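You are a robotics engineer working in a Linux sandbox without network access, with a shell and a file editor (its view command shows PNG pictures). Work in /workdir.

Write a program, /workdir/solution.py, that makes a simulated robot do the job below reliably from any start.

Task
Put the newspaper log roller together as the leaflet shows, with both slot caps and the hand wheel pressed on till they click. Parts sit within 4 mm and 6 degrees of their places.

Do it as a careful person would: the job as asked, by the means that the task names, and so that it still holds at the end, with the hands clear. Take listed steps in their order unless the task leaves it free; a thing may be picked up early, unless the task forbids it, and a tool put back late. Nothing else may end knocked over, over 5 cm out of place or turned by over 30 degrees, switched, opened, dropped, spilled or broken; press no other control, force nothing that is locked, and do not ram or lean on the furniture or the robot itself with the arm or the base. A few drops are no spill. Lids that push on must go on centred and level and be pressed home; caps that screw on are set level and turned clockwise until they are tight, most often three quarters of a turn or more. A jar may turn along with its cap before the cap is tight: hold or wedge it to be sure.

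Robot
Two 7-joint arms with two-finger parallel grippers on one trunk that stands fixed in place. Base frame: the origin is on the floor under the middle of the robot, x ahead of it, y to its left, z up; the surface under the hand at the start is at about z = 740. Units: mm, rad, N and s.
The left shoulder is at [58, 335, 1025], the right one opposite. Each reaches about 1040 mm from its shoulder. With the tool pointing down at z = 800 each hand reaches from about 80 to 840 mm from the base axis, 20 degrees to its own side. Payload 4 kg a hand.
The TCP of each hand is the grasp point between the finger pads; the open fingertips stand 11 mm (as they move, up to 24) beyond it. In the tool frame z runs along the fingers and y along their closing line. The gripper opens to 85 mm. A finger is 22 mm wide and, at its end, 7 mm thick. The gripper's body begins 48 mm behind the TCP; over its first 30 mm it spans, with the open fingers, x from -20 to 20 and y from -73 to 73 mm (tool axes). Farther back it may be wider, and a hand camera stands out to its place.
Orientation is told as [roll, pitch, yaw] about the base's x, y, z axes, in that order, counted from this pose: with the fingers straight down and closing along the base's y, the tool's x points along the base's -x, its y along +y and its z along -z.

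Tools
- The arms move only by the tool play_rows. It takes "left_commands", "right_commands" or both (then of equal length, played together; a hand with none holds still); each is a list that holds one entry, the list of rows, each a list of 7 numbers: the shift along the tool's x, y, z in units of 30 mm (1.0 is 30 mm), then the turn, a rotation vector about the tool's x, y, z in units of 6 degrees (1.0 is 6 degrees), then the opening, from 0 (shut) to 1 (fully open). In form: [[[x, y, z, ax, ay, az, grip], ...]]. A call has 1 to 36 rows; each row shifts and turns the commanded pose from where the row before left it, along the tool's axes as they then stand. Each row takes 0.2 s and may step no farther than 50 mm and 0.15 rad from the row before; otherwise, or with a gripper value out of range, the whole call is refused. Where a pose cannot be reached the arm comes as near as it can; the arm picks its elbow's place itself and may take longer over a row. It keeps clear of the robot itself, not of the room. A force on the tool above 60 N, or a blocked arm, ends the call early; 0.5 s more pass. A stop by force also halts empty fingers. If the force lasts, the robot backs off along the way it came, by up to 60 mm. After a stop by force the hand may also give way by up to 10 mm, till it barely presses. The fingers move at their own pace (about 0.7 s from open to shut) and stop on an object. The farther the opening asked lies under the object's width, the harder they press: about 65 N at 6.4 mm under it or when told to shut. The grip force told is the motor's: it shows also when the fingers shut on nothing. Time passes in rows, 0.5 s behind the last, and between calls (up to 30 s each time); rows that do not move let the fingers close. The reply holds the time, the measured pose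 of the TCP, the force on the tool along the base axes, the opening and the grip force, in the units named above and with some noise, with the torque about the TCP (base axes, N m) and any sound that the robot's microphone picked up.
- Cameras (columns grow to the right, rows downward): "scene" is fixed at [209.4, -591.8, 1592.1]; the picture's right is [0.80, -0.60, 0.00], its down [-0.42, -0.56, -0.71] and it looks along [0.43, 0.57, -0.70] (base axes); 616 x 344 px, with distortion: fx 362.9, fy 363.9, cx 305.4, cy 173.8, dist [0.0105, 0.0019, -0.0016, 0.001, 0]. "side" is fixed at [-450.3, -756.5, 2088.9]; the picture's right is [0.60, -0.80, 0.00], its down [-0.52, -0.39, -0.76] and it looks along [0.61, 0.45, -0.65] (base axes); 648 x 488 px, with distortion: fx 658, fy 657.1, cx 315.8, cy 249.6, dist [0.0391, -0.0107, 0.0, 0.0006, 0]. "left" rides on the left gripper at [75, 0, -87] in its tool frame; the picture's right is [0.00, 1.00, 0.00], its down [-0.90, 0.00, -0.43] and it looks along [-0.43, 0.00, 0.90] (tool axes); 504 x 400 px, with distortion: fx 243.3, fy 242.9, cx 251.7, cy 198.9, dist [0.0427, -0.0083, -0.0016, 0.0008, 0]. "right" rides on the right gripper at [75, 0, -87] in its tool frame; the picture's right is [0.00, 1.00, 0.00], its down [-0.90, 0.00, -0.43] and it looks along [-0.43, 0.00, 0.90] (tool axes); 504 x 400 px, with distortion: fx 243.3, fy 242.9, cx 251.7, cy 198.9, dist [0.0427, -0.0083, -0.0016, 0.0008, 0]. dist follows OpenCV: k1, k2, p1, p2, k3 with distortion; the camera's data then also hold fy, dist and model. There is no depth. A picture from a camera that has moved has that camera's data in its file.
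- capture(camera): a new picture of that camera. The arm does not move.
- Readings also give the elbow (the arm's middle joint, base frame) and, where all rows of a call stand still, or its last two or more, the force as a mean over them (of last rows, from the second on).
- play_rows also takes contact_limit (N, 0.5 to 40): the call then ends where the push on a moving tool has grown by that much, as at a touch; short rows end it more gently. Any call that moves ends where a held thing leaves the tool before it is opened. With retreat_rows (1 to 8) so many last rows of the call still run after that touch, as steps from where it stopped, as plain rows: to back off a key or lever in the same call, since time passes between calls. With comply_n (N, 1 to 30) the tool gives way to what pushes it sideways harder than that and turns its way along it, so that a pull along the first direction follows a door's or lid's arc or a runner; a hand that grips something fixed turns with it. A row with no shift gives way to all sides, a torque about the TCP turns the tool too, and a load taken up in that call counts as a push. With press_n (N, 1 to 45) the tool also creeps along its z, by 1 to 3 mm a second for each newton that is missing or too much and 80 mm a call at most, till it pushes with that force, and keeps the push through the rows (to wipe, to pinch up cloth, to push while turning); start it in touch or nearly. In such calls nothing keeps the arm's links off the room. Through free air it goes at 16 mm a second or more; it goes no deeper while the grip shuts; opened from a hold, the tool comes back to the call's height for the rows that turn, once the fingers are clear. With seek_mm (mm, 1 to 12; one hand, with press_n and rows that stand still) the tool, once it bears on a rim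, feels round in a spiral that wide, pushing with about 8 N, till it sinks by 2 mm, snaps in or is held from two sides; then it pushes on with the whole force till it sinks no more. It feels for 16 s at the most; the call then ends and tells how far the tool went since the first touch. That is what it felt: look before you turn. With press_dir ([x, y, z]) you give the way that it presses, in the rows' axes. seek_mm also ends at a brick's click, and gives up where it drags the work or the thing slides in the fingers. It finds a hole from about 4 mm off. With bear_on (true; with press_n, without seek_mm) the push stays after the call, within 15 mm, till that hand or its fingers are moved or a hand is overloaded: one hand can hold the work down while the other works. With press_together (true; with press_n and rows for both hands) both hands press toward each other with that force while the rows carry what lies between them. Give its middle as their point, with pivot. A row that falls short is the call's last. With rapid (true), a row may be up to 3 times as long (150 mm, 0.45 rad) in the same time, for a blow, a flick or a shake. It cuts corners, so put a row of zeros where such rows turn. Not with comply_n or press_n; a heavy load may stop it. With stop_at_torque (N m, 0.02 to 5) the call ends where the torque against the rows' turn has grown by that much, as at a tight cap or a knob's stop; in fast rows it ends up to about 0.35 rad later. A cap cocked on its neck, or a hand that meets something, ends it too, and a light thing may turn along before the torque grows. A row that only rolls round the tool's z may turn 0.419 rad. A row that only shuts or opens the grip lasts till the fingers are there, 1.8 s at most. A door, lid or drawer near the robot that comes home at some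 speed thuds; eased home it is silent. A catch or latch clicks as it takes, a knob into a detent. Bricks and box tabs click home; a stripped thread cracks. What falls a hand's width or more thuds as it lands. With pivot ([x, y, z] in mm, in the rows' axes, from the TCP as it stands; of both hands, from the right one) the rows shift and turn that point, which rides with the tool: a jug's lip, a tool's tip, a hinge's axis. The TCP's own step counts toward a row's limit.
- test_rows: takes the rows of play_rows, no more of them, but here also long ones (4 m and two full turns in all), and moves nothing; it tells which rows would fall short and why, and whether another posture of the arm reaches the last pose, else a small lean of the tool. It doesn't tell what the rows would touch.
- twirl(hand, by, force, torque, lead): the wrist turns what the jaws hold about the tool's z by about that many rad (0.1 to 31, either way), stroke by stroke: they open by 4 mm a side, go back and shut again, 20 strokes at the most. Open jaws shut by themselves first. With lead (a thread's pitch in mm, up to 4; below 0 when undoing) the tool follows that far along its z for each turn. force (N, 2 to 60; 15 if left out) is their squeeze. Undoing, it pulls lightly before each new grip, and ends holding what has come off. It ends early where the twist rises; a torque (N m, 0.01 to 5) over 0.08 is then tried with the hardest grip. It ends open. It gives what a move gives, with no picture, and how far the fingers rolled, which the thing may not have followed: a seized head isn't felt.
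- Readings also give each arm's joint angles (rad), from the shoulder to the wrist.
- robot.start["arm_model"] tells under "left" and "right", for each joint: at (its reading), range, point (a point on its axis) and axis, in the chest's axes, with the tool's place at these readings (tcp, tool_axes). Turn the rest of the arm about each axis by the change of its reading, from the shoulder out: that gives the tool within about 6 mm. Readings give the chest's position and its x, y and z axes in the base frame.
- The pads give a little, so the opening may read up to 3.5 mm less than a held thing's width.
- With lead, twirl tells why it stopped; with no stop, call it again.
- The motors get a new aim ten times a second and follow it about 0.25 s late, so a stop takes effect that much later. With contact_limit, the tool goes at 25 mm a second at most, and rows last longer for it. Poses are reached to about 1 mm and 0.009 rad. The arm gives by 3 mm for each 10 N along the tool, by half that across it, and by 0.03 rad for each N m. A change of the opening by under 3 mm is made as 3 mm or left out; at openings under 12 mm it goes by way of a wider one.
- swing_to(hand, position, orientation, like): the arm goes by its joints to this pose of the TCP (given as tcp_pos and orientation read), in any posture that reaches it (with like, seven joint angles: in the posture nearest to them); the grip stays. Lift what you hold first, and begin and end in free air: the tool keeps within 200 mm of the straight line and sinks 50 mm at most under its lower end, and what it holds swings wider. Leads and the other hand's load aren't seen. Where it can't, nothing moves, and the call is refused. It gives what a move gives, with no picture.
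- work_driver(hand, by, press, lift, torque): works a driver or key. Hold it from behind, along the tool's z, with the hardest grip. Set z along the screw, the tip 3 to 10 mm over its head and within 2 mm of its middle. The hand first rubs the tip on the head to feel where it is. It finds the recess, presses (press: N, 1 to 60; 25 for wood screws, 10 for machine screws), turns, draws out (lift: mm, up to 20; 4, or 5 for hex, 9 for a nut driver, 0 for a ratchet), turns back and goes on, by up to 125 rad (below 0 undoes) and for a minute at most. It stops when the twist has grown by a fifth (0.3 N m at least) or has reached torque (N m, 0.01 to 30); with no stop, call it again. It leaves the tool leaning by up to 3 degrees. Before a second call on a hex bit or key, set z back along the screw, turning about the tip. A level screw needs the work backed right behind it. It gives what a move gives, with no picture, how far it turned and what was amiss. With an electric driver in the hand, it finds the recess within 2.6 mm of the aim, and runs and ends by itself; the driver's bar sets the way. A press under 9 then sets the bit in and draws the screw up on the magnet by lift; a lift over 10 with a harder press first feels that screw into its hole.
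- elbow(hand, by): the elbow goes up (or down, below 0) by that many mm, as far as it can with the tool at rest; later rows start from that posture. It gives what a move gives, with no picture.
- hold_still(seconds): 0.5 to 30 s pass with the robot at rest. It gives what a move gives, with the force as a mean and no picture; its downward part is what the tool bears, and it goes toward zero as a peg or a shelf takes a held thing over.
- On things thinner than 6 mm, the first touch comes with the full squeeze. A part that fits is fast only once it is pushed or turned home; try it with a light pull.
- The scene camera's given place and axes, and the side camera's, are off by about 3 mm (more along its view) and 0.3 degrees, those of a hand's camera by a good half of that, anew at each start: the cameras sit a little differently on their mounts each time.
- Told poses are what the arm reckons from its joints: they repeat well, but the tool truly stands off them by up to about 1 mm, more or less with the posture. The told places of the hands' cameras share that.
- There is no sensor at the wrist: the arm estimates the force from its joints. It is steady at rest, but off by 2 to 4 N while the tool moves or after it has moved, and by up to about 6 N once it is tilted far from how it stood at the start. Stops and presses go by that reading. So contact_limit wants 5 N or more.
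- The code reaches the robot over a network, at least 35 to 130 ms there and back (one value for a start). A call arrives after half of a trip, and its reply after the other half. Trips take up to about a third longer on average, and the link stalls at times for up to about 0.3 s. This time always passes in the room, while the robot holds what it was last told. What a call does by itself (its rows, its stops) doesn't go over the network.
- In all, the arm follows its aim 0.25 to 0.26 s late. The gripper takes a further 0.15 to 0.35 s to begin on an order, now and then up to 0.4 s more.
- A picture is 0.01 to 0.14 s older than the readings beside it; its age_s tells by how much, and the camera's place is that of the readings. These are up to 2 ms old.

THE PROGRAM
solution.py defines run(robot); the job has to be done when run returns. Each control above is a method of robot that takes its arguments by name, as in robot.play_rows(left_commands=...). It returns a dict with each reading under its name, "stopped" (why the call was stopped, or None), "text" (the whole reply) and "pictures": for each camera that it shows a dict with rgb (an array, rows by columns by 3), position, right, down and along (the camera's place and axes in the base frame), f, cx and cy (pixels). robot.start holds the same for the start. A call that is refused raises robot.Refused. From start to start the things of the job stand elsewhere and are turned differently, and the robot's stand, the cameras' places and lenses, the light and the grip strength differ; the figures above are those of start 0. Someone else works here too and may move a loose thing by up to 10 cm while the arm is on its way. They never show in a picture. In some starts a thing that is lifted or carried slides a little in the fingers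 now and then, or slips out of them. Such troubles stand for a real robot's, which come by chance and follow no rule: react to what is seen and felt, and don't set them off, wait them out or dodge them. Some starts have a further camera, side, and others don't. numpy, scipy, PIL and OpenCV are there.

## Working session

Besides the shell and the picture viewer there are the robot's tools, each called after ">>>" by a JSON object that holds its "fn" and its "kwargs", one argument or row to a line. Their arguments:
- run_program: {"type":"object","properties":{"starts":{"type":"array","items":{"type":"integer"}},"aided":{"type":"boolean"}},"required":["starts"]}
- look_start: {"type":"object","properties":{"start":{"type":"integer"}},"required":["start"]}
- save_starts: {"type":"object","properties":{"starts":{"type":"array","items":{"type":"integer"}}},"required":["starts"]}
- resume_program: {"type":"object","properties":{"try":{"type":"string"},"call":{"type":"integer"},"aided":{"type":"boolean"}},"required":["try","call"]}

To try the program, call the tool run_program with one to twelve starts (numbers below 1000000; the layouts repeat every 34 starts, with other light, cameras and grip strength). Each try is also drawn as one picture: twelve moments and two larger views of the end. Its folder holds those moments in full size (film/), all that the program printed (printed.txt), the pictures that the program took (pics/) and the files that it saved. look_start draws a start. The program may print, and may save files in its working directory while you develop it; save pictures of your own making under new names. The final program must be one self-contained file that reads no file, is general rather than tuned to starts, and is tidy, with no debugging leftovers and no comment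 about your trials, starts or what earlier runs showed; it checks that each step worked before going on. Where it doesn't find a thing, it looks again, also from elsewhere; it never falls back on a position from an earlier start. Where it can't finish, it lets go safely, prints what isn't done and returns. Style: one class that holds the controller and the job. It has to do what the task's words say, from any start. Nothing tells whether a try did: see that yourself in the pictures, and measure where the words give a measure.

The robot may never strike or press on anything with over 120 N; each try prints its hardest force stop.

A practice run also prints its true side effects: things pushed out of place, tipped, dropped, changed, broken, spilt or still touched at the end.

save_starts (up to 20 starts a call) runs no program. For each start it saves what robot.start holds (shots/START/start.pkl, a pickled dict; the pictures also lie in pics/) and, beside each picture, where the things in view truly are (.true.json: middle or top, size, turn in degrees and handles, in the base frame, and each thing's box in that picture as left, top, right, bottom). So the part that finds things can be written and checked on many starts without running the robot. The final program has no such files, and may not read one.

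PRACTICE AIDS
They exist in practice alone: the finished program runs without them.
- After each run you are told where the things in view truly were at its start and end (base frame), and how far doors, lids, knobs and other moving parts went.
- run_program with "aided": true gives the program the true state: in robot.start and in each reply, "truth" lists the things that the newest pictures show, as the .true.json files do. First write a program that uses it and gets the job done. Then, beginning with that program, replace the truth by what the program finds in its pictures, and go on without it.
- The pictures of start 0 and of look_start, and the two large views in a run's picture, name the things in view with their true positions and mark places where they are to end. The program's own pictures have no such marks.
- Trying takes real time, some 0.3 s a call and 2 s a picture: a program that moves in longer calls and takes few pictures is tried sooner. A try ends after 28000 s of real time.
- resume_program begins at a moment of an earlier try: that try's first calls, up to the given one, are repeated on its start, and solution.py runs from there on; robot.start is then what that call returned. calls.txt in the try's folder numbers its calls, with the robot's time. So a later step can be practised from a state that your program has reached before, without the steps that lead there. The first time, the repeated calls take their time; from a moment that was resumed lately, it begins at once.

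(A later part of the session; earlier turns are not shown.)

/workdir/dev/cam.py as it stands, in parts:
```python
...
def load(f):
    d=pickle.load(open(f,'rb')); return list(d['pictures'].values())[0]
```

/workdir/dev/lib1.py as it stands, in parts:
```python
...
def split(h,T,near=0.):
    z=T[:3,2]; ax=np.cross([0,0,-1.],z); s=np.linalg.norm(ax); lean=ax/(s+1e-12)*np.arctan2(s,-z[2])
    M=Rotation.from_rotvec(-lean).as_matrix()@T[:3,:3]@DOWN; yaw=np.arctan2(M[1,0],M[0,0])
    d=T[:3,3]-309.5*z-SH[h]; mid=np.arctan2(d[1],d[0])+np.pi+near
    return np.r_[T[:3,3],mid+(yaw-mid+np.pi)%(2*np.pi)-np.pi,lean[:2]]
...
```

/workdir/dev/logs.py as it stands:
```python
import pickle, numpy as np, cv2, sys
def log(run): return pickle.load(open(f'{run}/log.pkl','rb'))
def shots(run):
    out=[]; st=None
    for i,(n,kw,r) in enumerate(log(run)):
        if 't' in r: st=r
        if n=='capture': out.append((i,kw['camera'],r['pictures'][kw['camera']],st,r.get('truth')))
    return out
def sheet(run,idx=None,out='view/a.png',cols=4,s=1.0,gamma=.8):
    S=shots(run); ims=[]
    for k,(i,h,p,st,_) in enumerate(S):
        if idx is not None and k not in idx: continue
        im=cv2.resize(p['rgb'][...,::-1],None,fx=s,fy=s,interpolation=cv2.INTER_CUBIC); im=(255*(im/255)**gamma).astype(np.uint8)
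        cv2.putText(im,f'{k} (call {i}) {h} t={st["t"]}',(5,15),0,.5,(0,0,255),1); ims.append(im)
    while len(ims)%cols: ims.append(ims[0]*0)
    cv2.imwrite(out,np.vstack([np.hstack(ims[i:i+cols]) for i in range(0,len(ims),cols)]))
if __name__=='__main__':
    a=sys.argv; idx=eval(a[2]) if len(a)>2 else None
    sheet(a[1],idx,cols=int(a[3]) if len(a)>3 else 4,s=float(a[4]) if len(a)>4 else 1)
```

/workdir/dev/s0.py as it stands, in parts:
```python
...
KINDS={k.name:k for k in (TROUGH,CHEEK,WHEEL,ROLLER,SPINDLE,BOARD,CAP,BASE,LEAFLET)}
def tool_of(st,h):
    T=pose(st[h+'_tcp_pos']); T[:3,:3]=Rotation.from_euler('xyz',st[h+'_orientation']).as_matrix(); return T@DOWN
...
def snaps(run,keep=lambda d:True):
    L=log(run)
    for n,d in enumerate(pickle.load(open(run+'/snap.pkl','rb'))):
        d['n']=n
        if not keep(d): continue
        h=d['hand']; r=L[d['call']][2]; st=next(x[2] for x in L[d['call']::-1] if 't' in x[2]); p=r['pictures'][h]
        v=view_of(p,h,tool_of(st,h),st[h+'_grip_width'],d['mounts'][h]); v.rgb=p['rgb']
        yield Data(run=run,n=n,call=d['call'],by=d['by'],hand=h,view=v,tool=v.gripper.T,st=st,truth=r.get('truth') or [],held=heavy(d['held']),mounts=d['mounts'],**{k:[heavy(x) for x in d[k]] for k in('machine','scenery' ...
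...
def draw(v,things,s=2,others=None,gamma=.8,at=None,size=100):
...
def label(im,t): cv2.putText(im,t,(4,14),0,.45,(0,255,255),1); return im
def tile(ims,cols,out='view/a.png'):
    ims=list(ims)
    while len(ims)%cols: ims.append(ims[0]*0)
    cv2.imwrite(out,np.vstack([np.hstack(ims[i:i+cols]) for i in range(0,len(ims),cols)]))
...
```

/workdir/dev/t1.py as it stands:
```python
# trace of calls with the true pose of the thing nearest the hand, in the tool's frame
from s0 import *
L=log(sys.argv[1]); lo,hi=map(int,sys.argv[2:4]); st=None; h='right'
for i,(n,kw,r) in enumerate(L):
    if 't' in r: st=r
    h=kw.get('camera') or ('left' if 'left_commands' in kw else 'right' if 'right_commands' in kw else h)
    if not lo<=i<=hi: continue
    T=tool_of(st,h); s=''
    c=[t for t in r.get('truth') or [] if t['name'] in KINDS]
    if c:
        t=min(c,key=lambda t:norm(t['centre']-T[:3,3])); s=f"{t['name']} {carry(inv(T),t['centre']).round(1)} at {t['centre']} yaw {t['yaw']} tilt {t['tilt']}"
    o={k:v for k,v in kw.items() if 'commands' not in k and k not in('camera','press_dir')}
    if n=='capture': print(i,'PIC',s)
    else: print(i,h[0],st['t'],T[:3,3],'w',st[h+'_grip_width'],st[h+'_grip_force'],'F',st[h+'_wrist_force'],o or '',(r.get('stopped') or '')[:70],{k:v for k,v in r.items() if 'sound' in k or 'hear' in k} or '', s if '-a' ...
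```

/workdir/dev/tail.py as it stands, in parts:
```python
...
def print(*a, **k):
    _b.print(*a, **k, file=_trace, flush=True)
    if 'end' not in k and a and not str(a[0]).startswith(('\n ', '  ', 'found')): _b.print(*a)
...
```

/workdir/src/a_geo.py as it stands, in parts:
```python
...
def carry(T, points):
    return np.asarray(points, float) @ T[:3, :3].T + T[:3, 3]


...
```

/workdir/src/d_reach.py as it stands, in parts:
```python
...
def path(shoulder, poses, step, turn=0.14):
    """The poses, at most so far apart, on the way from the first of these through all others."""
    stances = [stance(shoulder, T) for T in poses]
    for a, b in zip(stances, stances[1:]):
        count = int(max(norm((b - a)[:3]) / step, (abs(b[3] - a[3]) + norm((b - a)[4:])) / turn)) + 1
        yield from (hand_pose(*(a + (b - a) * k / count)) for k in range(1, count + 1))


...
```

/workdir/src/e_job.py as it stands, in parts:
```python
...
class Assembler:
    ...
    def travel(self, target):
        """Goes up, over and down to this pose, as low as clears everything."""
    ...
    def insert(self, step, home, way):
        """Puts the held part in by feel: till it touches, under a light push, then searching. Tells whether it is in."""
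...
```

>>> {"fn": "run_program", "kwargs": {
  "starts": [3,6,7,8,9,10,11,12],
  "aided": true
}}

```text
start 3: the program ran to its end; ended at 472 s after 290 calls; force stops 0; side effects: none; picture: runs/018_start3/film.png
truly, at the start (base frame, mm): side cheek middle [719.0, 363.0, 808.0], turned -113.0 degrees; side cheek middle [699.0, 315.0, 808.0], turned -113.0 degrees; water trough middle [442.0, 239.0, 754.0], turned 60.0 degrees; feed board middle [572.0, 446.0, 746.0], turned 173.0 degrees; winding spindle middle [659.0, -178.0, 759.0], turned -99.0 degrees; pressure roller middle [637.0, -231.0, 764.0], turned -99.0 degrees; slot cap middle [782.0, 180.0, 748.0], turned 85.0 degrees; slot cap middle [763.0, 559.0, 748.0], turned -177.0 degrees; hand wheel middle [562.0, -330.0, 772.0], turned -27.0 degrees; cheek holder middle [709.0, 339.0, 753.0], turned -113.0 degrees; shaft rest middle [642.0, -203.0, 752.0], turned -99.0 degrees; wheel rest middle [558.0, -337.0, 749.0], turned -117.0 degrees
truly, at the end (base frame, mm): side cheek middle [640.0, -62.0, 818.0], turned -90.0 degrees; side cheek middle [640.0, 163.0, 818.0], turned -90.0 degrees; water trough middle [639.0, 51.0, 772.0], turned 90.0 degrees; feed board middle [572.0, 446.0, 746.0], turned 173.0 degrees; winding spindle middle [641.0, 39.0, 820.0], turned -180.0 degrees; pressure roller middle [637.0, -231.0, 764.0], turned -99.0 degrees; slot cap middle [782.0, 180.0, 748.0], turned 85.0 degrees; slot cap middle [763.0, 559.0, 748.0], turned -177.0 degrees; hand wheel middle [562.0, -330.0, 772.0], turned -27.0 degrees; wheel rest middle [558.0, -337.0, 749.0], turned -117.0 degrees
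the pressure roller has left the fingers; looking again
TROUBLE 212.3 stopped in row 3 (right hand): the held thing left the tool; the commanded pose is now the measured one None 0.0 121
the pressure roller is not to be seen; looking again
TROUBLE 247.4 None None 85.3 147
the pressure roller is not to be seen; looking again
TROUBLE 288.2 None None 85.3 174
the pressure roller is not to be seen; looking again
TROUBLE 329.4 None None 85.3 201
the pressure roller is not to be seen; looking again
TROUBLE 372.3 None None 85.3 228
the pressure roller is not to be seen; looking again
TROUBLE 411.6 None None 85.3 255
Stopped: the pressure roller could not be fitted. Not fitted: pressure roller, slot cap, slot cap, feed board, hand wheel.
cpu 77.7 calls 291 pictures 111

start 6: the program ran to its end; ended at 384 s after 239 calls; force stops 0; side effects: none; picture: runs/018_start6/film.png
truly, at the start (base frame, mm): side cheek middle [609.0, 444.0, 808.0], turned -88.0 degrees; side cheek middle [611.0, 392.0, 808.0], turned -88.0 degrees; water trough middle [682.0, 228.0, 754.0], turned 6.0 degrees; feed board middle [667.0, 300.0, 746.0], turned 0.0 degrees; winding spindle middle [606.0, -215.0, 759.0], turned -96.0 degrees; pressure roller middle [587.0, -269.0, 764.0], turned -96.0 degrees; slot cap middle [499.0, 257.0, 748.0], turned 9.0 degrees; slot cap middle [388.0, 382.0, 748.0], turned 122.0 degrees; hand wheel middle [678.0, -373.0, 772.0], turned 8.0 degrees; shaft rest middle [590.0, -242.0, 752.0], turned -96.0 degrees
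truly, at the end (base frame, mm): side cheek middle [640.0, 112.0, 818.0], turned -90.0 degrees; side cheek middle [640.0, -112.0, 818.0], turned -90.0 degrees; water trough middle [640.0, 0.0, 772.0], turned -90.0 degrees; feed board middle [580.0, 0.0, 809.0], turned -90.0 degrees; winding spindle middle [640.0, -14.0, 820.0], turned -180.0 degrees; pressure roller middle [640.0, -1.0, 846.0], turned 0.0 degrees; slot cap middle [640.0, -112.0, 876.0], turned -90.0 degrees; slot cap middle [640.0, 112.0, 876.0], turned 90.0 degrees; hand wheel middle [640.0, -151.0, 820.0], turned 0.0 degrees; cheek holder middle [610.0, 418.0, 753.0], turned -88.0 degrees
cpu 73.9 calls 240 pictures 78

start 7: the program ran to its end; ended at 652 s after 390 calls; force stops 0; side effects: none; picture: runs/018_start7/film.png
truly, at the start (base frame, mm): side cheek middle [770.0, 529.0, 808.0], turned -102.0 degrees; side cheek middle [759.0, 478.0, 808.0], turned -102.0 degrees; water trough middle [553.0, 284.0, 754.0], turned -175.0 degrees; feed board middle [656.0, 392.0, 746.0], turned -6.0 degrees; winding spindle middle [549.0, -113.0, 759.0], turned -81.0 degrees; pressure roller middle [545.0, -171.0, 764.0], turned -81.0 degrees; slot cap middle [603.0, 487.0, 748.0], turned -134.0 degrees; slot cap middle [627.0, 608.0, 748.0], turned 111.0 degrees; hand wheel middle [529.0, -305.0, 772.0], turned 28.0 degrees; shaft rest middle [541.0, -143.0, 752.0], turned -81.0 degrees; wheel rest middle [533.0, -311.0, 749.0], turned -62.0 degrees; cheek holder middle [764.0, 503.0, 753.0], turned -102.0 degrees
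truly, at the end (base frame, mm): side cheek middle [640.0, 212.0, 818.0], turned -90.0 degrees; side cheek middle [640.0, -12.0, 818.0], turned -90.0 degrees; water trough middle [639.0, 100.0, 772.0], turned -90.0 degrees; feed board middle [580.0, 100.0, 809.0], turned -90.0 degrees; winding spindle middle [640.0, 87.0, 820.0], turned 180.0 degrees; pressure roller middle [640.0, 100.0, 846.0], turned 180.0 degrees; slot cap middle [640.0, 212.0, 876.0], turned -90.0 degrees; slot cap middle [640.0, -12.0, 876.0], turned 90.0 degrees; hand wheel middle [529.0, -305.0, 772.0], turned 28.0 degrees; wheel rest middle [533.0, -311.0, 749.0], turned -62.0 degrees
the feed board has left the fingers; looking again
TROUBLE 363.5 stopped in row 3 (left hand): the held thing left the tool; the commanded pose is now the measured one None 14.8 205
the feed board has left the fingers; looking again
TROUBLE 430.1 stopped in row 5 (left hand): the held thing left the tool; the commanded pose is now the measured one None 0.0 247
the feed board is not to be seen; looking again
TROUBLE 470.4 None None 85.1 274
the feed board is not to be seen; looking again
TROUBLE 510.9 None None 85.1 301
the feed board is not to be seen; looking again
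TROUBLE 553.1 None None 85.1 328
the feed board is not to be seen; looking again
TROUBLE 593.1 None None 85.1 355
Stopped: the feed board could not be fitted. Not fitted: feed board, hand wheel.
cpu 76.5 calls 391 pictures 141

start 8: the program ran to its end; ended at 384 s after 241 calls; force stops 0; side effects: none; picture: runs/018_start8/film.png
truly, at the start (base frame, mm): side cheek middle [646.0, 525.0, 808.0], turned -86.0 degrees; side cheek middle [649.0, 473.0, 808.0], turned -86.0 degrees; water trough middle [458.0, 279.0, 754.0], turned -150.0 degrees; feed board middle [631.0, 389.0, 746.0], turned 0.0 degrees; winding spindle middle [656.0, -105.0, 759.0], turned -82.0 degrees; pressure roller middle [651.0, -162.0, 764.0], turned -82.0 degrees; slot cap middle [771.0, 318.0, 748.0], turned 19.0 degrees; slot cap middle [532.0, 530.0, 748.0], turned 81.0 degrees; hand wheel middle [551.0, -282.0, 772.0], turned -9.0 degrees; cheek holder middle [648.0, 499.0, 753.0], turned -86.0 degrees; shaft rest middle [647.0, -134.0, 752.0], turned -82.0 degrees; wheel rest middle [550.0, -289.0, 749.0], turned -99.0 degrees
truly, at the end (base frame, mm): side cheek middle [640.0, 212.0, 818.0], turned -90.0 degrees; side cheek middle [640.0, -13.0, 818.0], turned -90.0 degrees; water trough middle [641.0, 100.0, 772.0], turned 90.0 degrees; feed board middle [580.0, 100.0, 809.0], turned -90.0 degrees; winding spindle middle [640.0, 86.0, 820.0], turned 180.0 degrees; pressure roller middle [640.0, 98.0, 846.0], turned 0.0 degrees; slot cap middle [640.0, 212.0, 876.0], turned 90.0 degrees; slot cap middle [640.0, -14.0, 876.0], turned 90.0 degrees; hand wheel middle [640.0, -51.0, 820.0], turned 0.0 degrees; wheel rest middle [549.0, -289.0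, 749.0], turned -99.0 degrees; cheek holder middle [648.0, 499.0, 753.0], turned -86.0 degrees
cpu 69.1 calls 242 pictures 80

start 9: the program ran to its end; ended at 484 s after 292 calls; force stops 0; side effects: none; picture: runs/018_start9/film.png
truly, at the start (base frame, mm): side cheek middle [691.0, 362.0, 808.0], turned -84.0 degrees; side cheek middle [696.0, 310.0, 808.0], turned -84.0 degrees; water trough middle [454.0, -69.0, 754.0], turned 70.0 degrees; feed board middle [355.0, 114.0, 746.0], turned 94.0 degrees; winding spindle middle [546.0, -327.0, 759.0], turned -96.0 degrees; pressure roller middle [528.0, -381.0, 764.0], turned -96.0 degrees; slot cap middle [465.0, 347.0, 748.0], turned 14.0 degrees; slot cap middle [697.0, 241.0, 748.0], turned -19.0 degrees; hand wheel middle [735.0, -419.0, 772.0], turned -4.0 degrees; shaft rest middle [531.0, -353.0, 752.0], turned -96.0 degrees; cheek holder middle [694.0, 336.0, 753.0], turned -84.0 degrees; wheel rest middle [735.0, -426.0, 749.0], turned -93.0 degrees
truly, at the end (base frame, mm): side cheek middle [640.0, 12.0, 818.0], turned -90.0 degrees; side cheek middle [640.0, -212.0, 818.0], turned -90.0 degrees; water trough middle [641.0, -99.0, 772.0], turned 90.0 degrees; feed board middle [581.0, -100.0, 809.0], turned 90.0 degrees; winding spindle middle [641.0, -114.0, 820.0], turned -180.0 degrees; pressure roller middle [640.0, -101.0, 846.0], turned 0.0 degrees; slot cap middle [640.0, -212.0, 876.0], turned -90.0 degrees; slot cap middle [640.0, 13.0, 876.0], turned -90.0 degrees; hand wheel middle [641.0, -251.0, 820.0], turned 0.0 degrees; shaft rest middle [530.0, -353.0, 752.0], turned -96.0 degrees
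the slot cap has left the fingers; looking again
TROUBLE 293.0 stopped in row 13 (left hand): the held thing left the tool; the commanded pose is now the measured one thud 0.0 174
cpu 76.7 calls 293 pictures 96

start 10: the program ran to its end; ended at 606 s after 284 calls; force stops 0; side effects: none; picture: runs/018_start10/film.png
truly, at the start (base frame, mm): side cheek middle [734.0, 444.0, 808.0], turned -76.0 degrees; side cheek middle [746.0, 394.0, 808.0], turned -76.0 degrees; water trough middle [499.0, 172.0, 754.0], turned -169.0 degrees; feed board middle [508.0, 431.0, 746.0], turned 11.0 degrees; winding spindle middle [709.0, -217.0, 759.0], turned -96.0 degrees; pressure roller middle [690.0, -272.0, 764.0], turned -96.0 degrees; slot cap middle [518.0, -82.0, 748.0], turned -113.0 degrees; slot cap middle [504.0, 264.0, 748.0], turned 90.0 degrees; hand wheel middle [738.0, -397.0, 772.0], turned 30.0 degrees; shaft rest middle [693.0, -244.0, 752.0], turned -96.0 degrees
truly, at the end (base frame, mm): side cheek middle [690.0, -112.0, 818.0], turned -90.0 degrees; side cheek middle [694.0, 221.0, 746.0], turned -91.0 degrees; water trough middle [690.0, 1.0, 772.0], turned 90.0 degrees; feed board middle [508.0, 431.0, 746.0], turned 11.0 degrees; winding spindle middle [709.0, -217.0, 759.0], turned -96.0 degrees; pressure roller middle [690.0, -272.0, 764.0], turned -96.0 degrees; slot cap middle [518.0, -82.0, 748.0], turned -113.0 degrees; slot cap middle [504.0, 264.0, 748.0], turned 90.0 degrees; hand wheel middle [738.0, -397.0, 772.0], turned 30.0 degrees
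the side cheek has left the fingers; looking again
TROUBLE 111.6 stopped in row 3 (left hand): the held thing left the tool; the commanded pose is now the measured one None 0.0 56
the side cheek has left the fingers; looking again
TROUBLE 215.1 stopped in row 10 (left hand): the held thing left the tool; the commanded pose is now the measured one None 0.0 114
there is no way to bring the side cheek to its place; looking again
TROUBLE 254.0 None None 85.3 141
there is no way to bring the side cheek to its place; looking again
TROUBLE 322.5 None None 85.3 168
there is no way to bring the side cheek to its place; looking again
TROUBLE 388.2 None None 85.3 195
there is no way to bring the side cheek to its place; looking again
TROUBLE 447.5 None None 85.3 222
there is no way to bring the side cheek to its place; looking again
TROUBLE 508.7 None None 85.3 249
Stopped: the side cheek could not be fitted. Not fitted: side cheek, winding spindle, pressure roller, slot cap, slot cap, feed board, hand wheel.
cpu 226.6 calls 285 pictures 111

start 11: the program ran to its end; ended at 389 s after 242 calls; force stops 0; side effects: none; picture: runs/018_start11/film.png
truly, at the start (base frame, mm): side cheek middle [723.0, 485.0, 808.0], turned -68.0 degrees; side cheek middle [742.0, 437.0, 808.0], turned -68.0 degrees; water trough middle [598.0, 262.0, 754.0], turned 14.0 degrees; feed board middle [656.0, 348.0, 746.0], turned -2.0 degrees; winding spindle middle [597.0, -147.0, 759.0], turned -96.0 degrees; pressure roller middle [579.0, -202.0, 764.0], turned -96.0 degrees; slot cap middle [435.0, 52.0, 748.0], turned 176.0 degrees; slot cap middle [621.0, 469.0, 748.0], turned -44.0 degrees; hand wheel middle [694.0, -288.0, 772.0], turned 23.0 degrees; shaft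 rest middle [582.0, -174.0, 752.0], turned -96.0 degrees; wheel rest middle [696.0, -294.0, 749.0], turned -67.0 degrees
truly, at the end (base frame, mm): side cheek middle [640.0, -63.0, 818.0], turned -90.0 degrees; side cheek middle [640.0, 162.0, 818.0], turned -90.0 degrees; water trough middle [641.0, 50.0, 772.0], turned -90.0 degrees; feed board middle [580.0, 50.0, 809.0], turned -90.0 degrees; winding spindle middle [641.0, 36.0, 820.0], turned -180.0 degrees; pressure roller middle [640.0, 49.0, 846.0], turned 0.0 degrees; slot cap middle [640.0, -64.0, 876.0], turned 90.0 degrees; slot cap middle [640.0, 162.0, 876.0], turned -90.0 degrees; hand wheel middle [641.0, -101.0, 820.0], turned 0.0 degrees
cpu 82.0 calls 243 pictures 78

start 12: the program ran to its end; ended at 375 s after 239 calls; force stops 0; side effects: none; picture: runs/018_start12/film.png
truly, at the start (base frame, mm): side cheek middle [735.0, 427.0, 808.0], turned -108.0 degrees; side cheek middle [719.0, 378.0, 808.0], turned -108.0 degrees; water trough middle [759.0, 104.0, 754.0], turned -94.0 degrees; feed board middle [581.0, 429.0, 746.0], turned -112.0 degrees; winding spindle middle [589.0, -219.0, 759.0], turned -84.0 degrees; pressure roller middle [582.0, -276.0, 764.0], turned -84.0 degrees; slot cap middle [665.0, 256.0, 748.0], turned -160.0 degrees; slot cap middle [434.0, 351.0, 748.0], turned 153.0 degrees; hand wheel middle [674.0, -387.0, 772.0], turned 28.0 degrees; shaft rest middle [579.0, -249.0, 752.0], turned -84.0 degrees
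truly, at the end (base frame, mm): side cheek middle [640.0, 112.0, 818.0], turned -90.0 degrees; side cheek middle [640.0, -113.0, 818.0], turned -90.0 degrees; water trough middle [640.0, 0.0, 772.0], turned -90.0 degrees; feed board middle [580.0, 0.0, 809.0], turned 90.0 degrees; winding spindle middle [640.0, -13.0, 820.0], turned 180.0 degrees; pressure roller middle [640.0, 0.0, 846.0], turned 0.0 degrees; slot cap middle [640.0, -114.0, 876.0], turned -90.0 degrees; slot cap middle [640.0, 112.0, 876.0], turned 90.0 degrees; hand wheel middle [639.0, -150.0, 820.0], turned 0.0 degrees
cpu 76.9 calls 240 pictures 79
```

```bash
cd /workdir && python3 dev/ev.py 018; python3 dev/t1.py runs/018_start3 110 124 -a | cut -c1-260; echo; python3 dev/t1.py runs/018_start7 196 207 -a | cut -c1-260;  python3 dev/t1.py runs/018_start7 236 248 -a | cut -c1-260
```

```text
018_start3 t=472 worst=401.1 trough [-1, 1, 0] spindle [1, 3, 0] t90 roller [-3, -281, -83] t90 cap [142, 242, -128] cap [142, 18, -128] board [-8, 396, -63] wheel [-78, -229, -48] t90 | seeks 0 pushes 0 troubles 6 STOPPED
018_start6 t=384 worst=1.4 roller [0, -1, -1] t90 | seeks 1 pushes 2 troubles 0 
018_start7 t=652 worst=281.3 wheel [-111, -254, -48] t90 | seeks 3 pushes 5 troubles 6 STOPPED
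018_start8 t=384 worst=2.2 roller [0, -2, -1] t90 cap [0, -2, 0] | seeks 0 pushes 2 troubles 0 
018_start9 t=484 worst=1.4 trough [1, 1, 0] roller [0, -1, -1] t90 | seeks 3 pushes 3 troubles 1 
018_start10 t=606 worst=452.3 cheek [4, 109, -72] t90 spindle [19, -203, -61] t90 roller [0, -272, -83] t90 cap [-172, 30, -128] cap [-186, 152, -128] board [-122, 431, -63] wheel [48, -246, -48] t90 | seeks 0 pushes 0 troubles 7 STOPPED
018_start11 t=389 worst=2.0 roller [0, -1, -1] t90 cap [0, -2, 0] | seeks 2 pushes 3 troubles 0 
018_start12 t=375 worst=2.0 cap [0, -2, 0] wheel [-1, 1, 0] t90 | seeks 0 pushes 1 troubles 0 
110 r 198.2 [641.2  29.2 907.8] w 85.3 0.1 F [-0.6, -1.0, -0.3]    winding spindle [-0.9  1.1 88.3] at [641.0, 39.0, 820.0] yaw -180.0 tilt 90
111 PIC winding spindle [-0.9  1.1 88.3] at [641.0, 39.0, 820.0] yaw -180.0 tilt 90
112 r 203.1 [ 658.1 -233.8  848. ] w 85.3 0.1 F [-0.7, -1.2, 0.3]    pressure roller [-21.4   1.4  83.9] at [637.0, -231.0, 764.0] yaw -99.0 tilt 90
113 r 204.5 [ 657.7 -234.3  847.4] w 58.3 0.1 F [-0.7, -1.1, 0.0]    pressure roller [-21.    0.7  83.4] at [637.0, -231.0, 764.0] yaw -99.0 tilt 90
114 PIC pressure roller [-21.    0.7  83.4] at [637.0, -231.0, 764.0] yaw -99.0 tilt 90
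115 r 208.1 [ 657.6 -235.5  777.2] w 58.3 0.1 F [0.2, -0.6, 1.2] {'contact_limit': 12}   pressure roller [-21.   -1.   13.2] at [637.0, -231.0, 764.0] yaw -99.0 tilt 90
116 PIC pressure roller [-21.   -1.   13.2] at [637.0, -231.0, 764.0] yaw -99.0 tilt 90
117 r 209.1 [ 657.5 -233.9  778.7] w 58.3 0.0 F [0.4, -0.4, 0.7]    pressure roller [-20.7   0.4  14.7] at [637.0, -231.0, 764.0] yaw -99.0 tilt 90
118 r 210.7 [ 657.4 -234.2  778.6] w 31.3 41.6 F [0.8, -0.5, 1.2]    pressure roller [-20.6   0.1  14.6] at [637.0, -231.0, 764.0] yaw -99.0 tilt 90
119 PIC pressure roller [-20.6   0.1  14.6] at [637.0, -231.0, 764.0] yaw -99.0 tilt 90
120 r 212.3 [ 657.3 -234.4  803.8] w 0.0 33.4 F [0.9, -1.5, 0.8]  stopped in row 3 (right hand): the held thing left the tool; the comma  pressure roller [-20.6  -0.2  39.8] at [637.0, -231.0, 764.0] yaw -99.0 tilt 90
121 PIC pressure roller [-20.6  -0.2  39.8] at [637.0, -231.0, 764.0] yaw -99.0 tilt 90
122 r 213.8 [ 657.1 -234.5  803.7] w 5.9 0.2 F [0.6, -1.5, 0.7]    pressure roller [-20.3  -0.3  39.7] at [637.0, -231.0, 764.0] yaw -99.0 tilt 90
123 r 215.1 [ 657.3 -234.5  828.9] w 5.9 0.1 F [-0.5, 0.4, 0.5]    pressure roller [-20.6  -0.4  64.9] at [637.0, -231.0, 764.0] yaw -99.0 tilt 90
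124 r 216.1 [ 657.4 -234.   873.6] w 5.9 0.0 F [0.3, -0.9, 0.1]    pressure roller [-20.6   0.  109.6] at [637.0, -231.0, 764.0] yaw -99.0 tilt 90

196 l 353.5 [669.2 391.1 838.4] w 85.1 0.0 F [-0.2, 1.3, 0.4]    feed board [-13.2   0.5  92.4] at [656.0, 392.0, 746.0] yaw -6.0 tilt 0
197 l 355.0 [668.1 390.3 838.5] w 61.9 0.0 F [0.5, 1.6, 0.4]    feed board [-12.2  -0.4  92.5] at [656.0, 392.0, 746.0] yaw -6.0 tilt 0
198 PIC feed board [-12.2  -0.4  92.5] at [656.0, 392.0, 746.0] yaw -6.0 tilt 0
199 l 358.6 [667.9 390.2 767.6] w 61.9 0.0 F [-0.2, 1.6, 0.8] {'contact_limit': 12}   feed board [-12.   -0.5  21.6] at [656.0, 392.0, 746.0] yaw -6.0 tilt 0
200 PIC feed board [-12.   -0.5  21.6] at [656.0, 392.0, 746.0] yaw -6.0 tilt 0
201 l 359.7 [667.1 391.9 767.7] w 61.9 0.0 F [-0.4, 1.3, 0.1]    feed board [-11.2   0.8  21.6] at [656.0, 392.0, 746.0] yaw -6.0 tilt 0
202 l 361.9 [667.3 391.7 768.1] w 36.1 38.6 F [-0.7, 1.4, -0.7]    feed board [-11.4   0.6  22. ] at [656.0, 392.0, 746.0] yaw -6.0 tilt 0
203 PIC feed board [-11.4   0.6  22. ] at [656.0, 392.0, 746.0] yaw -6.0 tilt 0
204 l 363.5 [667.2 392.5 793. ] w 14.8 1.6 F [1.2, 0.9, -0.5]  stopped in row 3 (left hand): the held thing left the tool; the comman  feed board [-11.1   1.5  47. ] at [656.0, 392.0, 746.0] yaw -8.0 tilt 0
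205 PIC feed board [-11.1   1.5  47. ] at [656.0, 392.0, 746.0] yaw -8.0 tilt 0
206 l 365.1 [667.3 392.4 793.2] w 20.1 0.0 F [0.7, 1.0, -0.7]    feed board [-11.3   1.4  47.2] at [656.0, 392.0, 746.0] yaw -8.0 tilt 0
207 l 366.4 [667.  392.4 818.5] w 20.1 0.0 F [-0.3, 1.4, -0.9]    feed board [-11.1   1.3  72.5] at [656.0, 392.0, 746.0] yaw -8.0 tilt 0
236 PIC feed board [-12.6   0.4  21.7] at [656.0, 392.0, 746.0] yaw -8.0 tilt 0
237 l 418.1 [668.8 390.8 768.4] w 62.3 0.0 F [1.3, 0.4, 0.4]    feed board [-12.9   0.4  22.4] at [656.0, 392.0, 746.0] yaw -8.0 tilt 0
238 l 419.7 [668.5 391.  768.3] w 36.1 38.7 F [0.7, 0.4, -0.8]    feed board [-11.5   0.6  22.3] at [657.0, 392.0, 746.0] yaw -8.0 tilt 0
239 PIC feed board [-11.5   0.6  22.3] at [657.0, 392.0, 746.0] yaw -8.0 tilt 0
240 l 421.2 [667.6 390.4 793.3] w 36.1 38.8 F [1.4, 0.4, -1.4]    feed board [-11.5   1.   22.3] at [656.0, 391.0, 771.0] yaw -8.0 tilt 0
241 l 425.5 [582.6  90.8 878.7] w 36.1 38.7 F [-0.1, 0.7, -1.4]    feed board [-10.2  -0.4  30.7] at [583.0, 101.0, 848.0] yaw -90.0 tilt 8
242 PIC feed board [-10.2   0.6  30.7] at [582.0, 101.0, 848.0] yaw -90.0 tilt 7
243 l 427.2 [580.3  90.4 851.6] w 36.1 38.6 F [0.9, 0.3, -1.6]    feed board [-10.5   0.3  29.6] at [580.0, 101.0, 822.0] yaw -90.0 tilt 6
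244 PIC feed board [-10.5   0.3  29.6] at [580.0, 101.0, 822.0] yaw -90.0 tilt 6
245 l 428.6 [580.4  90.2 852. ] w 36.1 38.9 F [1.0, 0.4, -1.6]    feed board [-9.7  0.4 30. ] at [580.0, 100.0, 822.0] yaw -90.0 tilt 6
246 l 430.1 [581.3  90.2 839.7] w 0.0 31.4 F [-0.3, 1.2, -0.8] {'contact_limit': 8} stopped in row 5 (left hand): the held thing left the tool; the comman  feed board [-9.7  1.2 30.7] at [580.0, 100.0, 809.0] yaw -90.0 tilt 0
247 PIC feed board [-9.7  1.2 30.7] at [580.0, 100.0, 809.0] yaw -90.0 tilt 0
248 l 431.7 [581.3  90.3 839.9] w 6.1 0.2 F [-0.3, 1.2, -0.4]    feed board [-9.6  1.3 30.9] at [580.0, 100.0, 809.0] yaw -90.0 tilt 0
```

```bash
cd /workdir && python3 dev/t1.py runs/018_start9 166 176 -a | cut -c1-260; echo; python3 dev/t1.py runs/018_start10 48 58 -a | cut -c1-260;  python3 dev/t1.py runs/018_start10 106 116 -a | cut -c1-260; for s in 3 6 7 8 9 10 11 12; do python3 - <<EOF
import pickle
L=pickle.load(open('runs/018_start$s/log.pkl','rb'))
print($s,max(max(x[2].get('left_grip_force',0),x[2].get('right_grip_force',0)) for x in L),end='; ')
EOF
done
```

```text
166 PIC slot cap [-0.7 -2.1 87.7] at [697.0, 241.0, 748.0] yaw -19.0 tilt 0
167 l 286.0 [698.3 242.3 767.1] w 45.1 0.1 F [-0.3, -2.1, 2.4] {'contact_limit': 12}   slot cap [-1.6 -0.8 19.1] at [697.0, 241.0, 748.0] yaw -19.0 tilt 0
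168 PIC slot cap [-1.6 -0.8 19.1] at [697.0, 241.0, 748.0] yaw -19.0 tilt 0
169 l 286.9 [697.4 241.9 767.3] w 45.1 0.0 F [-0.7, -1.9, 1.3]    slot cap [-0.9 -0.1 19.3] at [697.0, 241.0, 748.0] yaw -19.0 tilt 0
170 l 288.6 [697.6 242.  767.6] w 18.5 43.3 F [-0.6, -2.0, 1.3]    slot cap [-0.8  0.7 19.6] at [698.0, 241.0, 748.0] yaw -19.0 tilt 0
171 PIC slot cap [-0.8  0.7 19.6] at [698.0, 241.0, 748.0] yaw -19.0 tilt 0
172 l 289.9 [697.1 242.1 792.2] w 18.5 43.1 F [0.0, -2.0, 0.1]    slot cap [-1.   0.3 19.2] at [697.0, 241.0, 773.0] yaw -19.0 tilt 0
173 l 293.0 [642.9  14.6 936.4] w 0.0 34.1 F [1.4, -1.1, 1.9]  stopped in row 13 (left hand): the held thing left the tool; the comma {'heard': 'thud'} side cheek [ -3.1   3.1 118.4] at [640.0, 12.0, 818.0] yaw -90.0 tilt 0
174 PIC side cheek [ -3.1   3.1 118.4] at [640.0, 12.0, 818.0] yaw -90.0 tilt 0
175 l 294.6 [642.9  14.2 936.2] w 6.1 0.2 F [0.0, -1.9, 1.6]    side cheek [ -3.1   2.4 118.2] at [640.0, 12.0, 818.0] yaw -90.0 tilt 0
176 l 295.7 [643.1  14.1 960.9] w 6.1 0.2 F [0.2, -1.2, 0.3]    side cheek [ -3.4   2.4 142.9] at [640.0, 12.0, 818.0] yaw -90.0 tilt 0

48 PIC side cheek [-35.3   2.2 118.6] at [734.0, 444.0, 808.0] yaw -76.0 tilt 0
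49 l 106.4 [732.  443.6 862.5] w 38.0 0.0 F [-1.8, -0.3, 1.3] {'contact_limit': 12}   side cheek [-14.9   0.4  52.5] at [734.0, 444.0, 808.0] yaw -76.0 tilt 0
50 PIC side cheek [-14.9   0.4  52.5] at [734.0, 444.0, 808.0] yaw -76.0 tilt 0
51 l 107.4 [730.3 444.3 862.9] w 38.0 0.1 F [-1.2, 0.2, 1.5]    side cheek [-13.6   1.4  53.3] at [734.0, 444.0, 808.0] yaw -76.0 tilt 0
52 l 108.8 [730.4 444.2 863.1] w 12.0 37.2 F [-0.8, 0.1, 1.6]    side cheek [-13.7   1.2  53.5] at [734.0, 444.0, 808.0] yaw -76.0 tilt 0
53 PIC side cheek [-13.7   1.2  53.5] at [734.0, 444.0, 808.0] yaw -76.0 tilt 0
54 l 110.2 [731.1 443.9 887.9] w 12.0 37.5 F [-1.7, -0.4, -4.0]    side cheek [-15.6  -0.2  57.9] at [734.0, 445.0, 828.0] yaw -76.0 tilt 0
55 l 111.6 [731.  443.9 985.4] w 0.0 30.2 F [-1.9, -1.8, 1.7]  stopped in row 3 (left hand): the held thing left the tool; the comman  side cheek [-52.9   0.4 169.3] at [733.0, 444.0, 808.0] yaw -76.0 tilt 1
56 PIC side cheek [-52.5  -1.5 169.5] at [733.0, 446.0, 808.0] yaw -76.0 tilt 1
57 l 113.2 [731.  443.9 985.5] w 6.0 0.0 F [-2.3, -2.1, 2.2]    side cheek [-53.1  -0.6 169.4] at [733.0, 445.0, 808.0] yaw -76.0 tilt 0
58 l 114.4 [ 730.7  443.9 1010.7] w 6.0 0.0 F [-0.9, -1.8, -1.1]    side cheek [-60.6  -0.5 193.4] at [733.0, 445.0, 808.0] yaw -76.0 tilt 0
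106 PIC side cheek [-14.   -0.1 125.4] at [746.0, 394.0, 808.0] yaw -76.0 tilt 0
107 l 208.5 [745.5 394.9 862.3] w 38.0 0.0 F [-1.3, 1.1, 2.2] {'contact_limit': 12}   side cheek [-5.4  1.1 54. ] at [746.0, 394.0, 808.0] yaw -76.0 tilt 0
108 PIC side cheek [-5.4  1.1 54. ] at [746.0, 394.0, 808.0] yaw -76.0 tilt 0
109 l 209.5 [745.2 393.7 863.6] w 38.0 0.0 F [-1.6, 1.9, 1.1]    side cheek [-5.   0.  55.4] at [746.0, 394.0, 808.0] yaw -76.0 tilt 0
110 l 211.1 [745.2 393.7 863.4] w 12.0 38.0 F [-1.6, 2.0, 1.2]    side cheek [-5.   0.  55.2] at [746.0, 394.0, 808.0] yaw -76.0 tilt 0
111 PIC side cheek [-5.   0.  55.2] at [746.0, 394.0, 808.0] yaw -76.0 tilt 0
112 l 212.5 [745.6 393.9 888.3] w 12.0 37.8 F [-0.8, -1.0, 1.3]    side cheek [-5.4  0.1 55. ] at [746.0, 394.0, 833.0] yaw -76.0 tilt 0
113 l 215.1 [688.3 111.  926. ] w 0.0 29.4 F [-0.6, -0.5, 0.3]  stopped in row 10 (left hand): the held thing left the tool; the comma  side cheek [ -3.9 -49.8 109.3] at [696.0, 161.0, 817.0] yaw -88.0 tilt 12
114 PIC side cheek [ -4.5 -65.8 114.3] at [696.0, 177.0, 812.0] yaw -88.0 tilt 28
115 l 216.5 [688.4 111.3 925.8] w 6.0 0.1 F [-0.5, -0.3, 0.3]    water trough [-14.4 110.3 153.1] at [690.0, 1.0, 772.0] yaw 90.0 tilt 0
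116 l 217.7 [688.3 110.9 950.9] w 6.0 0.1 F [-2.0, 0.8, 0.1]    water trough [-16.9 109.9 178.1] at [690.0, 1.0, 772.0] yaw 90.0 tilt 0
3 42.4; 6 38.4; 7 39.3; 8 39.3; 9 43.3; 10 38.3; 11 47.4; 12 45.4; 
```

```bash
cd /workdir && cat > dev/sl.py <<'EOF'
# slides and slips of held parts, from the truth of aided runs
from s0 import *
for r in sorted((r for a in sys.argv[1:] for r in glob.glob(f'runs/{a}*')),key=lambda r:(r[:8],int(r.split('start')[1]))):
    L=log(r); held=None; ev=[]; n=0; gf=0
    for i,(nm,kw,x) in enumerate(L):
        if nm!='play_rows': continue
        h='left' if 'left_commands' in kw else 'right'; T=tool_of(x,h); w,f=x[h+'_grip_width'],x[h+'_grip_force']; gf=max(gf,f)
        tr=[t for t in x.get('truth') or [] if t['name'] in KINDS]
        if held is None:
            if w>8 and f>8 and tr:
                t=min(tr,key=lambda t:norm(t['centre']-T[:3,3])); held=dict(name=t['name'],p=carry(inv(T),t['centre']),t0=x['t'],z0=T[2,3],k=0,tilt=t['tilt'],T=T); n+=1
            continue
        held['k']+=1
        if 'left the tool' in (x['stopped'] or '') or (w<8 and f>8):
            ev.append(f"OUT:{held['name'].split()[1]}@{i} k{held['k']} dt{x['t']-held['t0']:.1f} rise{T[2,3]-held['z0']:.0f}"); held=None; continue
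        if f<8: held=None; continue
        c=[t for t in tr if t['name']==held['name']]
        if not c: continue
        t=min(c,key=lambda t:norm(t['centre']-carry(T,held['p']))); p=carry(inv(T),t['centre']); d=T[:3,:3]@(p-held['p'])
        if norm(d)>2.3: ev.append(f"{held['name'].split()[1]}@{i} k{held['k']} {d.round().astype(int).tolist()}"+(f" tilt{t['tilt']}" if 2<t['tilt']<88 else '')+('*' if len(kw)>1 else ''))
        if norm(d)>2.3 or True: held['p']=p
    print(r[5:],f'grip {gf:.0f} carries {n}:','; '.join(ev))
EOF
python3 dev/sl.py 017 018
```

```text
017_start0 grip 65 carries 9: 
017_start1 grip 40 carries 9: 
017_start2 grip 37 carries 9: 
017_start3 grip 0 carries 0: 
017_start4 grip 47 carries 9: trough@34 k2 [1, -1, -3]; cap@213 k2 [0, 0, -4]
017_start5 grip 44 carries 9: 
018_start3 grip 42 carries 5: OUT:roller@120 k1 dt1.6 rise25
018_start6 grip 38 carries 9: 
018_start7 grip 39 carries 9: cheek@60 k2 [-1, -1, -6]; cheek@82 k2 [-1, 0, -5]; OUT:board@204 k1 dt1.6 rise25; board@241 k2 [1, -1, -8] tilt8; OUT:board@246 k5 dt10.4 rise71
018_start8 grip 39 carries 9: cheek@78 k2 [1, 1, -5]
018_start9 grip 43 carries 10: OUT:cap@173 k2 dt4.4 rise169
018_start10 grip 38 carries 4: cheek@54 k1 [-1, 1, -5]; OUT:cheek@55 k2 dt2.8 rise122; cheek@92 k2 [-2, 0, -5]; OUT:cheek@113 k2 dt4.0 rise63
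018_start11 grip 47 carries 9: 
018_start12 grip 45 carries 9: 
```

```bash
cd /workdir
grep -n -A3 TROUBLE runs/018_start9/trace.txt | cut -c1-250; python3 dev/t1.py runs/018_start9 200 206 -a | cut -c1-200; grep -A12 "hand wheel" runs/018_start8/trace.txt | cut -c1-150
cat > /tmp/q.py <<'EOF'
import sys; sys.path.insert(0,'dev')
from s0 import *
ims=[]
for r,lo,hi in(('runs/018_start10',134,142),('runs/018_start9',194,206)):
    for s in snaps(r,lambda d:lo<=d['call']<=hi):
        ims.append(label(draw(s.view,[],1),f'{r[-7:]} {s.call} {s.by}'))
tile(ims[:9],3)
EOF
python3 /tmp/q.py
```

```text
48:TROUBLE 293.0 stopped in row 13 (left hand): the held thing left the tool; the commanded pose is now the measured one thud 0.0 174
49-found [('wheel', [737.0, -419.0, 772.0], 0, 0.84), ('board', [357.0, 116.0, 746.0], 0, 0.81), ('t cap', [581.0, 277.0, 748.0], 0, 0.75)]
50-
51-  333 slot cap left 0.1 19 45 [ 0.  0. 19.] [ 0.  0. -1.] 1
200 PIC slot cap [-117.2  -43.8  190.6] at [578.0, 276.0, 749.0] yaw -129.0 tilt 90
201 l 338.1 [580.1 277.6 836.7] w 85.3 0.0 F [-1.7, -0.8, 1.1]    slot cap [-0.9  2.3 87.7] at [578.0, 276.0, 749.0] yaw -129.0 tilt 90
202 l 339.8 [580.2 277.4 836.9] w 45.1 0.0 F [-1.6, -1.2, 0.9]    slot cap [-1.3  2.3 87.9] at [578.0, 276.0, 749.0] yaw -129.0 tilt 90
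203 PIC slot cap [-1.3  2.3 87.9] at [578.0, 276.0, 749.0] yaw -129.0 tilt 90
204 l 346.5 [589.2 288.3 835.3] w 45.1 0.2 F [0.4, -0.5, -0.1]    slot cap [45.4 -1.9 75.2] at [578.0, 276.0, 749.0] yaw -129.0 tilt 90
205 l 348.3 [589.9 287.5 835.3] w 73.3 0.0 F [1.1, -1.1, -0.7]    slot cap [45.6 -2.9 75. ] at [578.0, 276.0, 749.0] yaw -129.0 tilt 90
206 PIC slot cap [45.6 -2.9 75. ] at [578.0, 276.0, 749.0] yaw -129.0 tilt 90
  324 hand wheel right 0.5 52 78 [ 0. -8. 10.] [ 0.  0. -1.] 1
   seen 0.7 0.86 [0.4 0.4]   seen 0.7 0.74 [0.5 1.1]
   load [ 0.1 -0.2 -0.2] [ 0. -0. -0.] 0.86 drift [-0.3 -0.1 -0.4]
   load [-0.4 -0.4  0.2] [ 0.1 -0.  -0.1] 0.52 drift [-0.5 -0.1 -0. ]
   inserted True [ 1.   1.8 -0.2] [-1.2, -0.1, 0.6] None
   pressed 22 [640.8 -56.  830.2] [-0.6, -4.1, 1.2] None True
   pressed 31 [640.4 -54.3 830.1] [-0.2, -3.3, -1.8] snap True
   beyond 3.5 [0.1, -2.7, -0.7]
   beyond 2.9 [1.3, 1.6, -2.0]
   beyond 0.0 [-0.1, 2.1, -1.0]
   eased [-0.4  0.  -0.2] [-0.1, 2.1, -1.0]
cpu 69.1 calls 242 pictures 80
```

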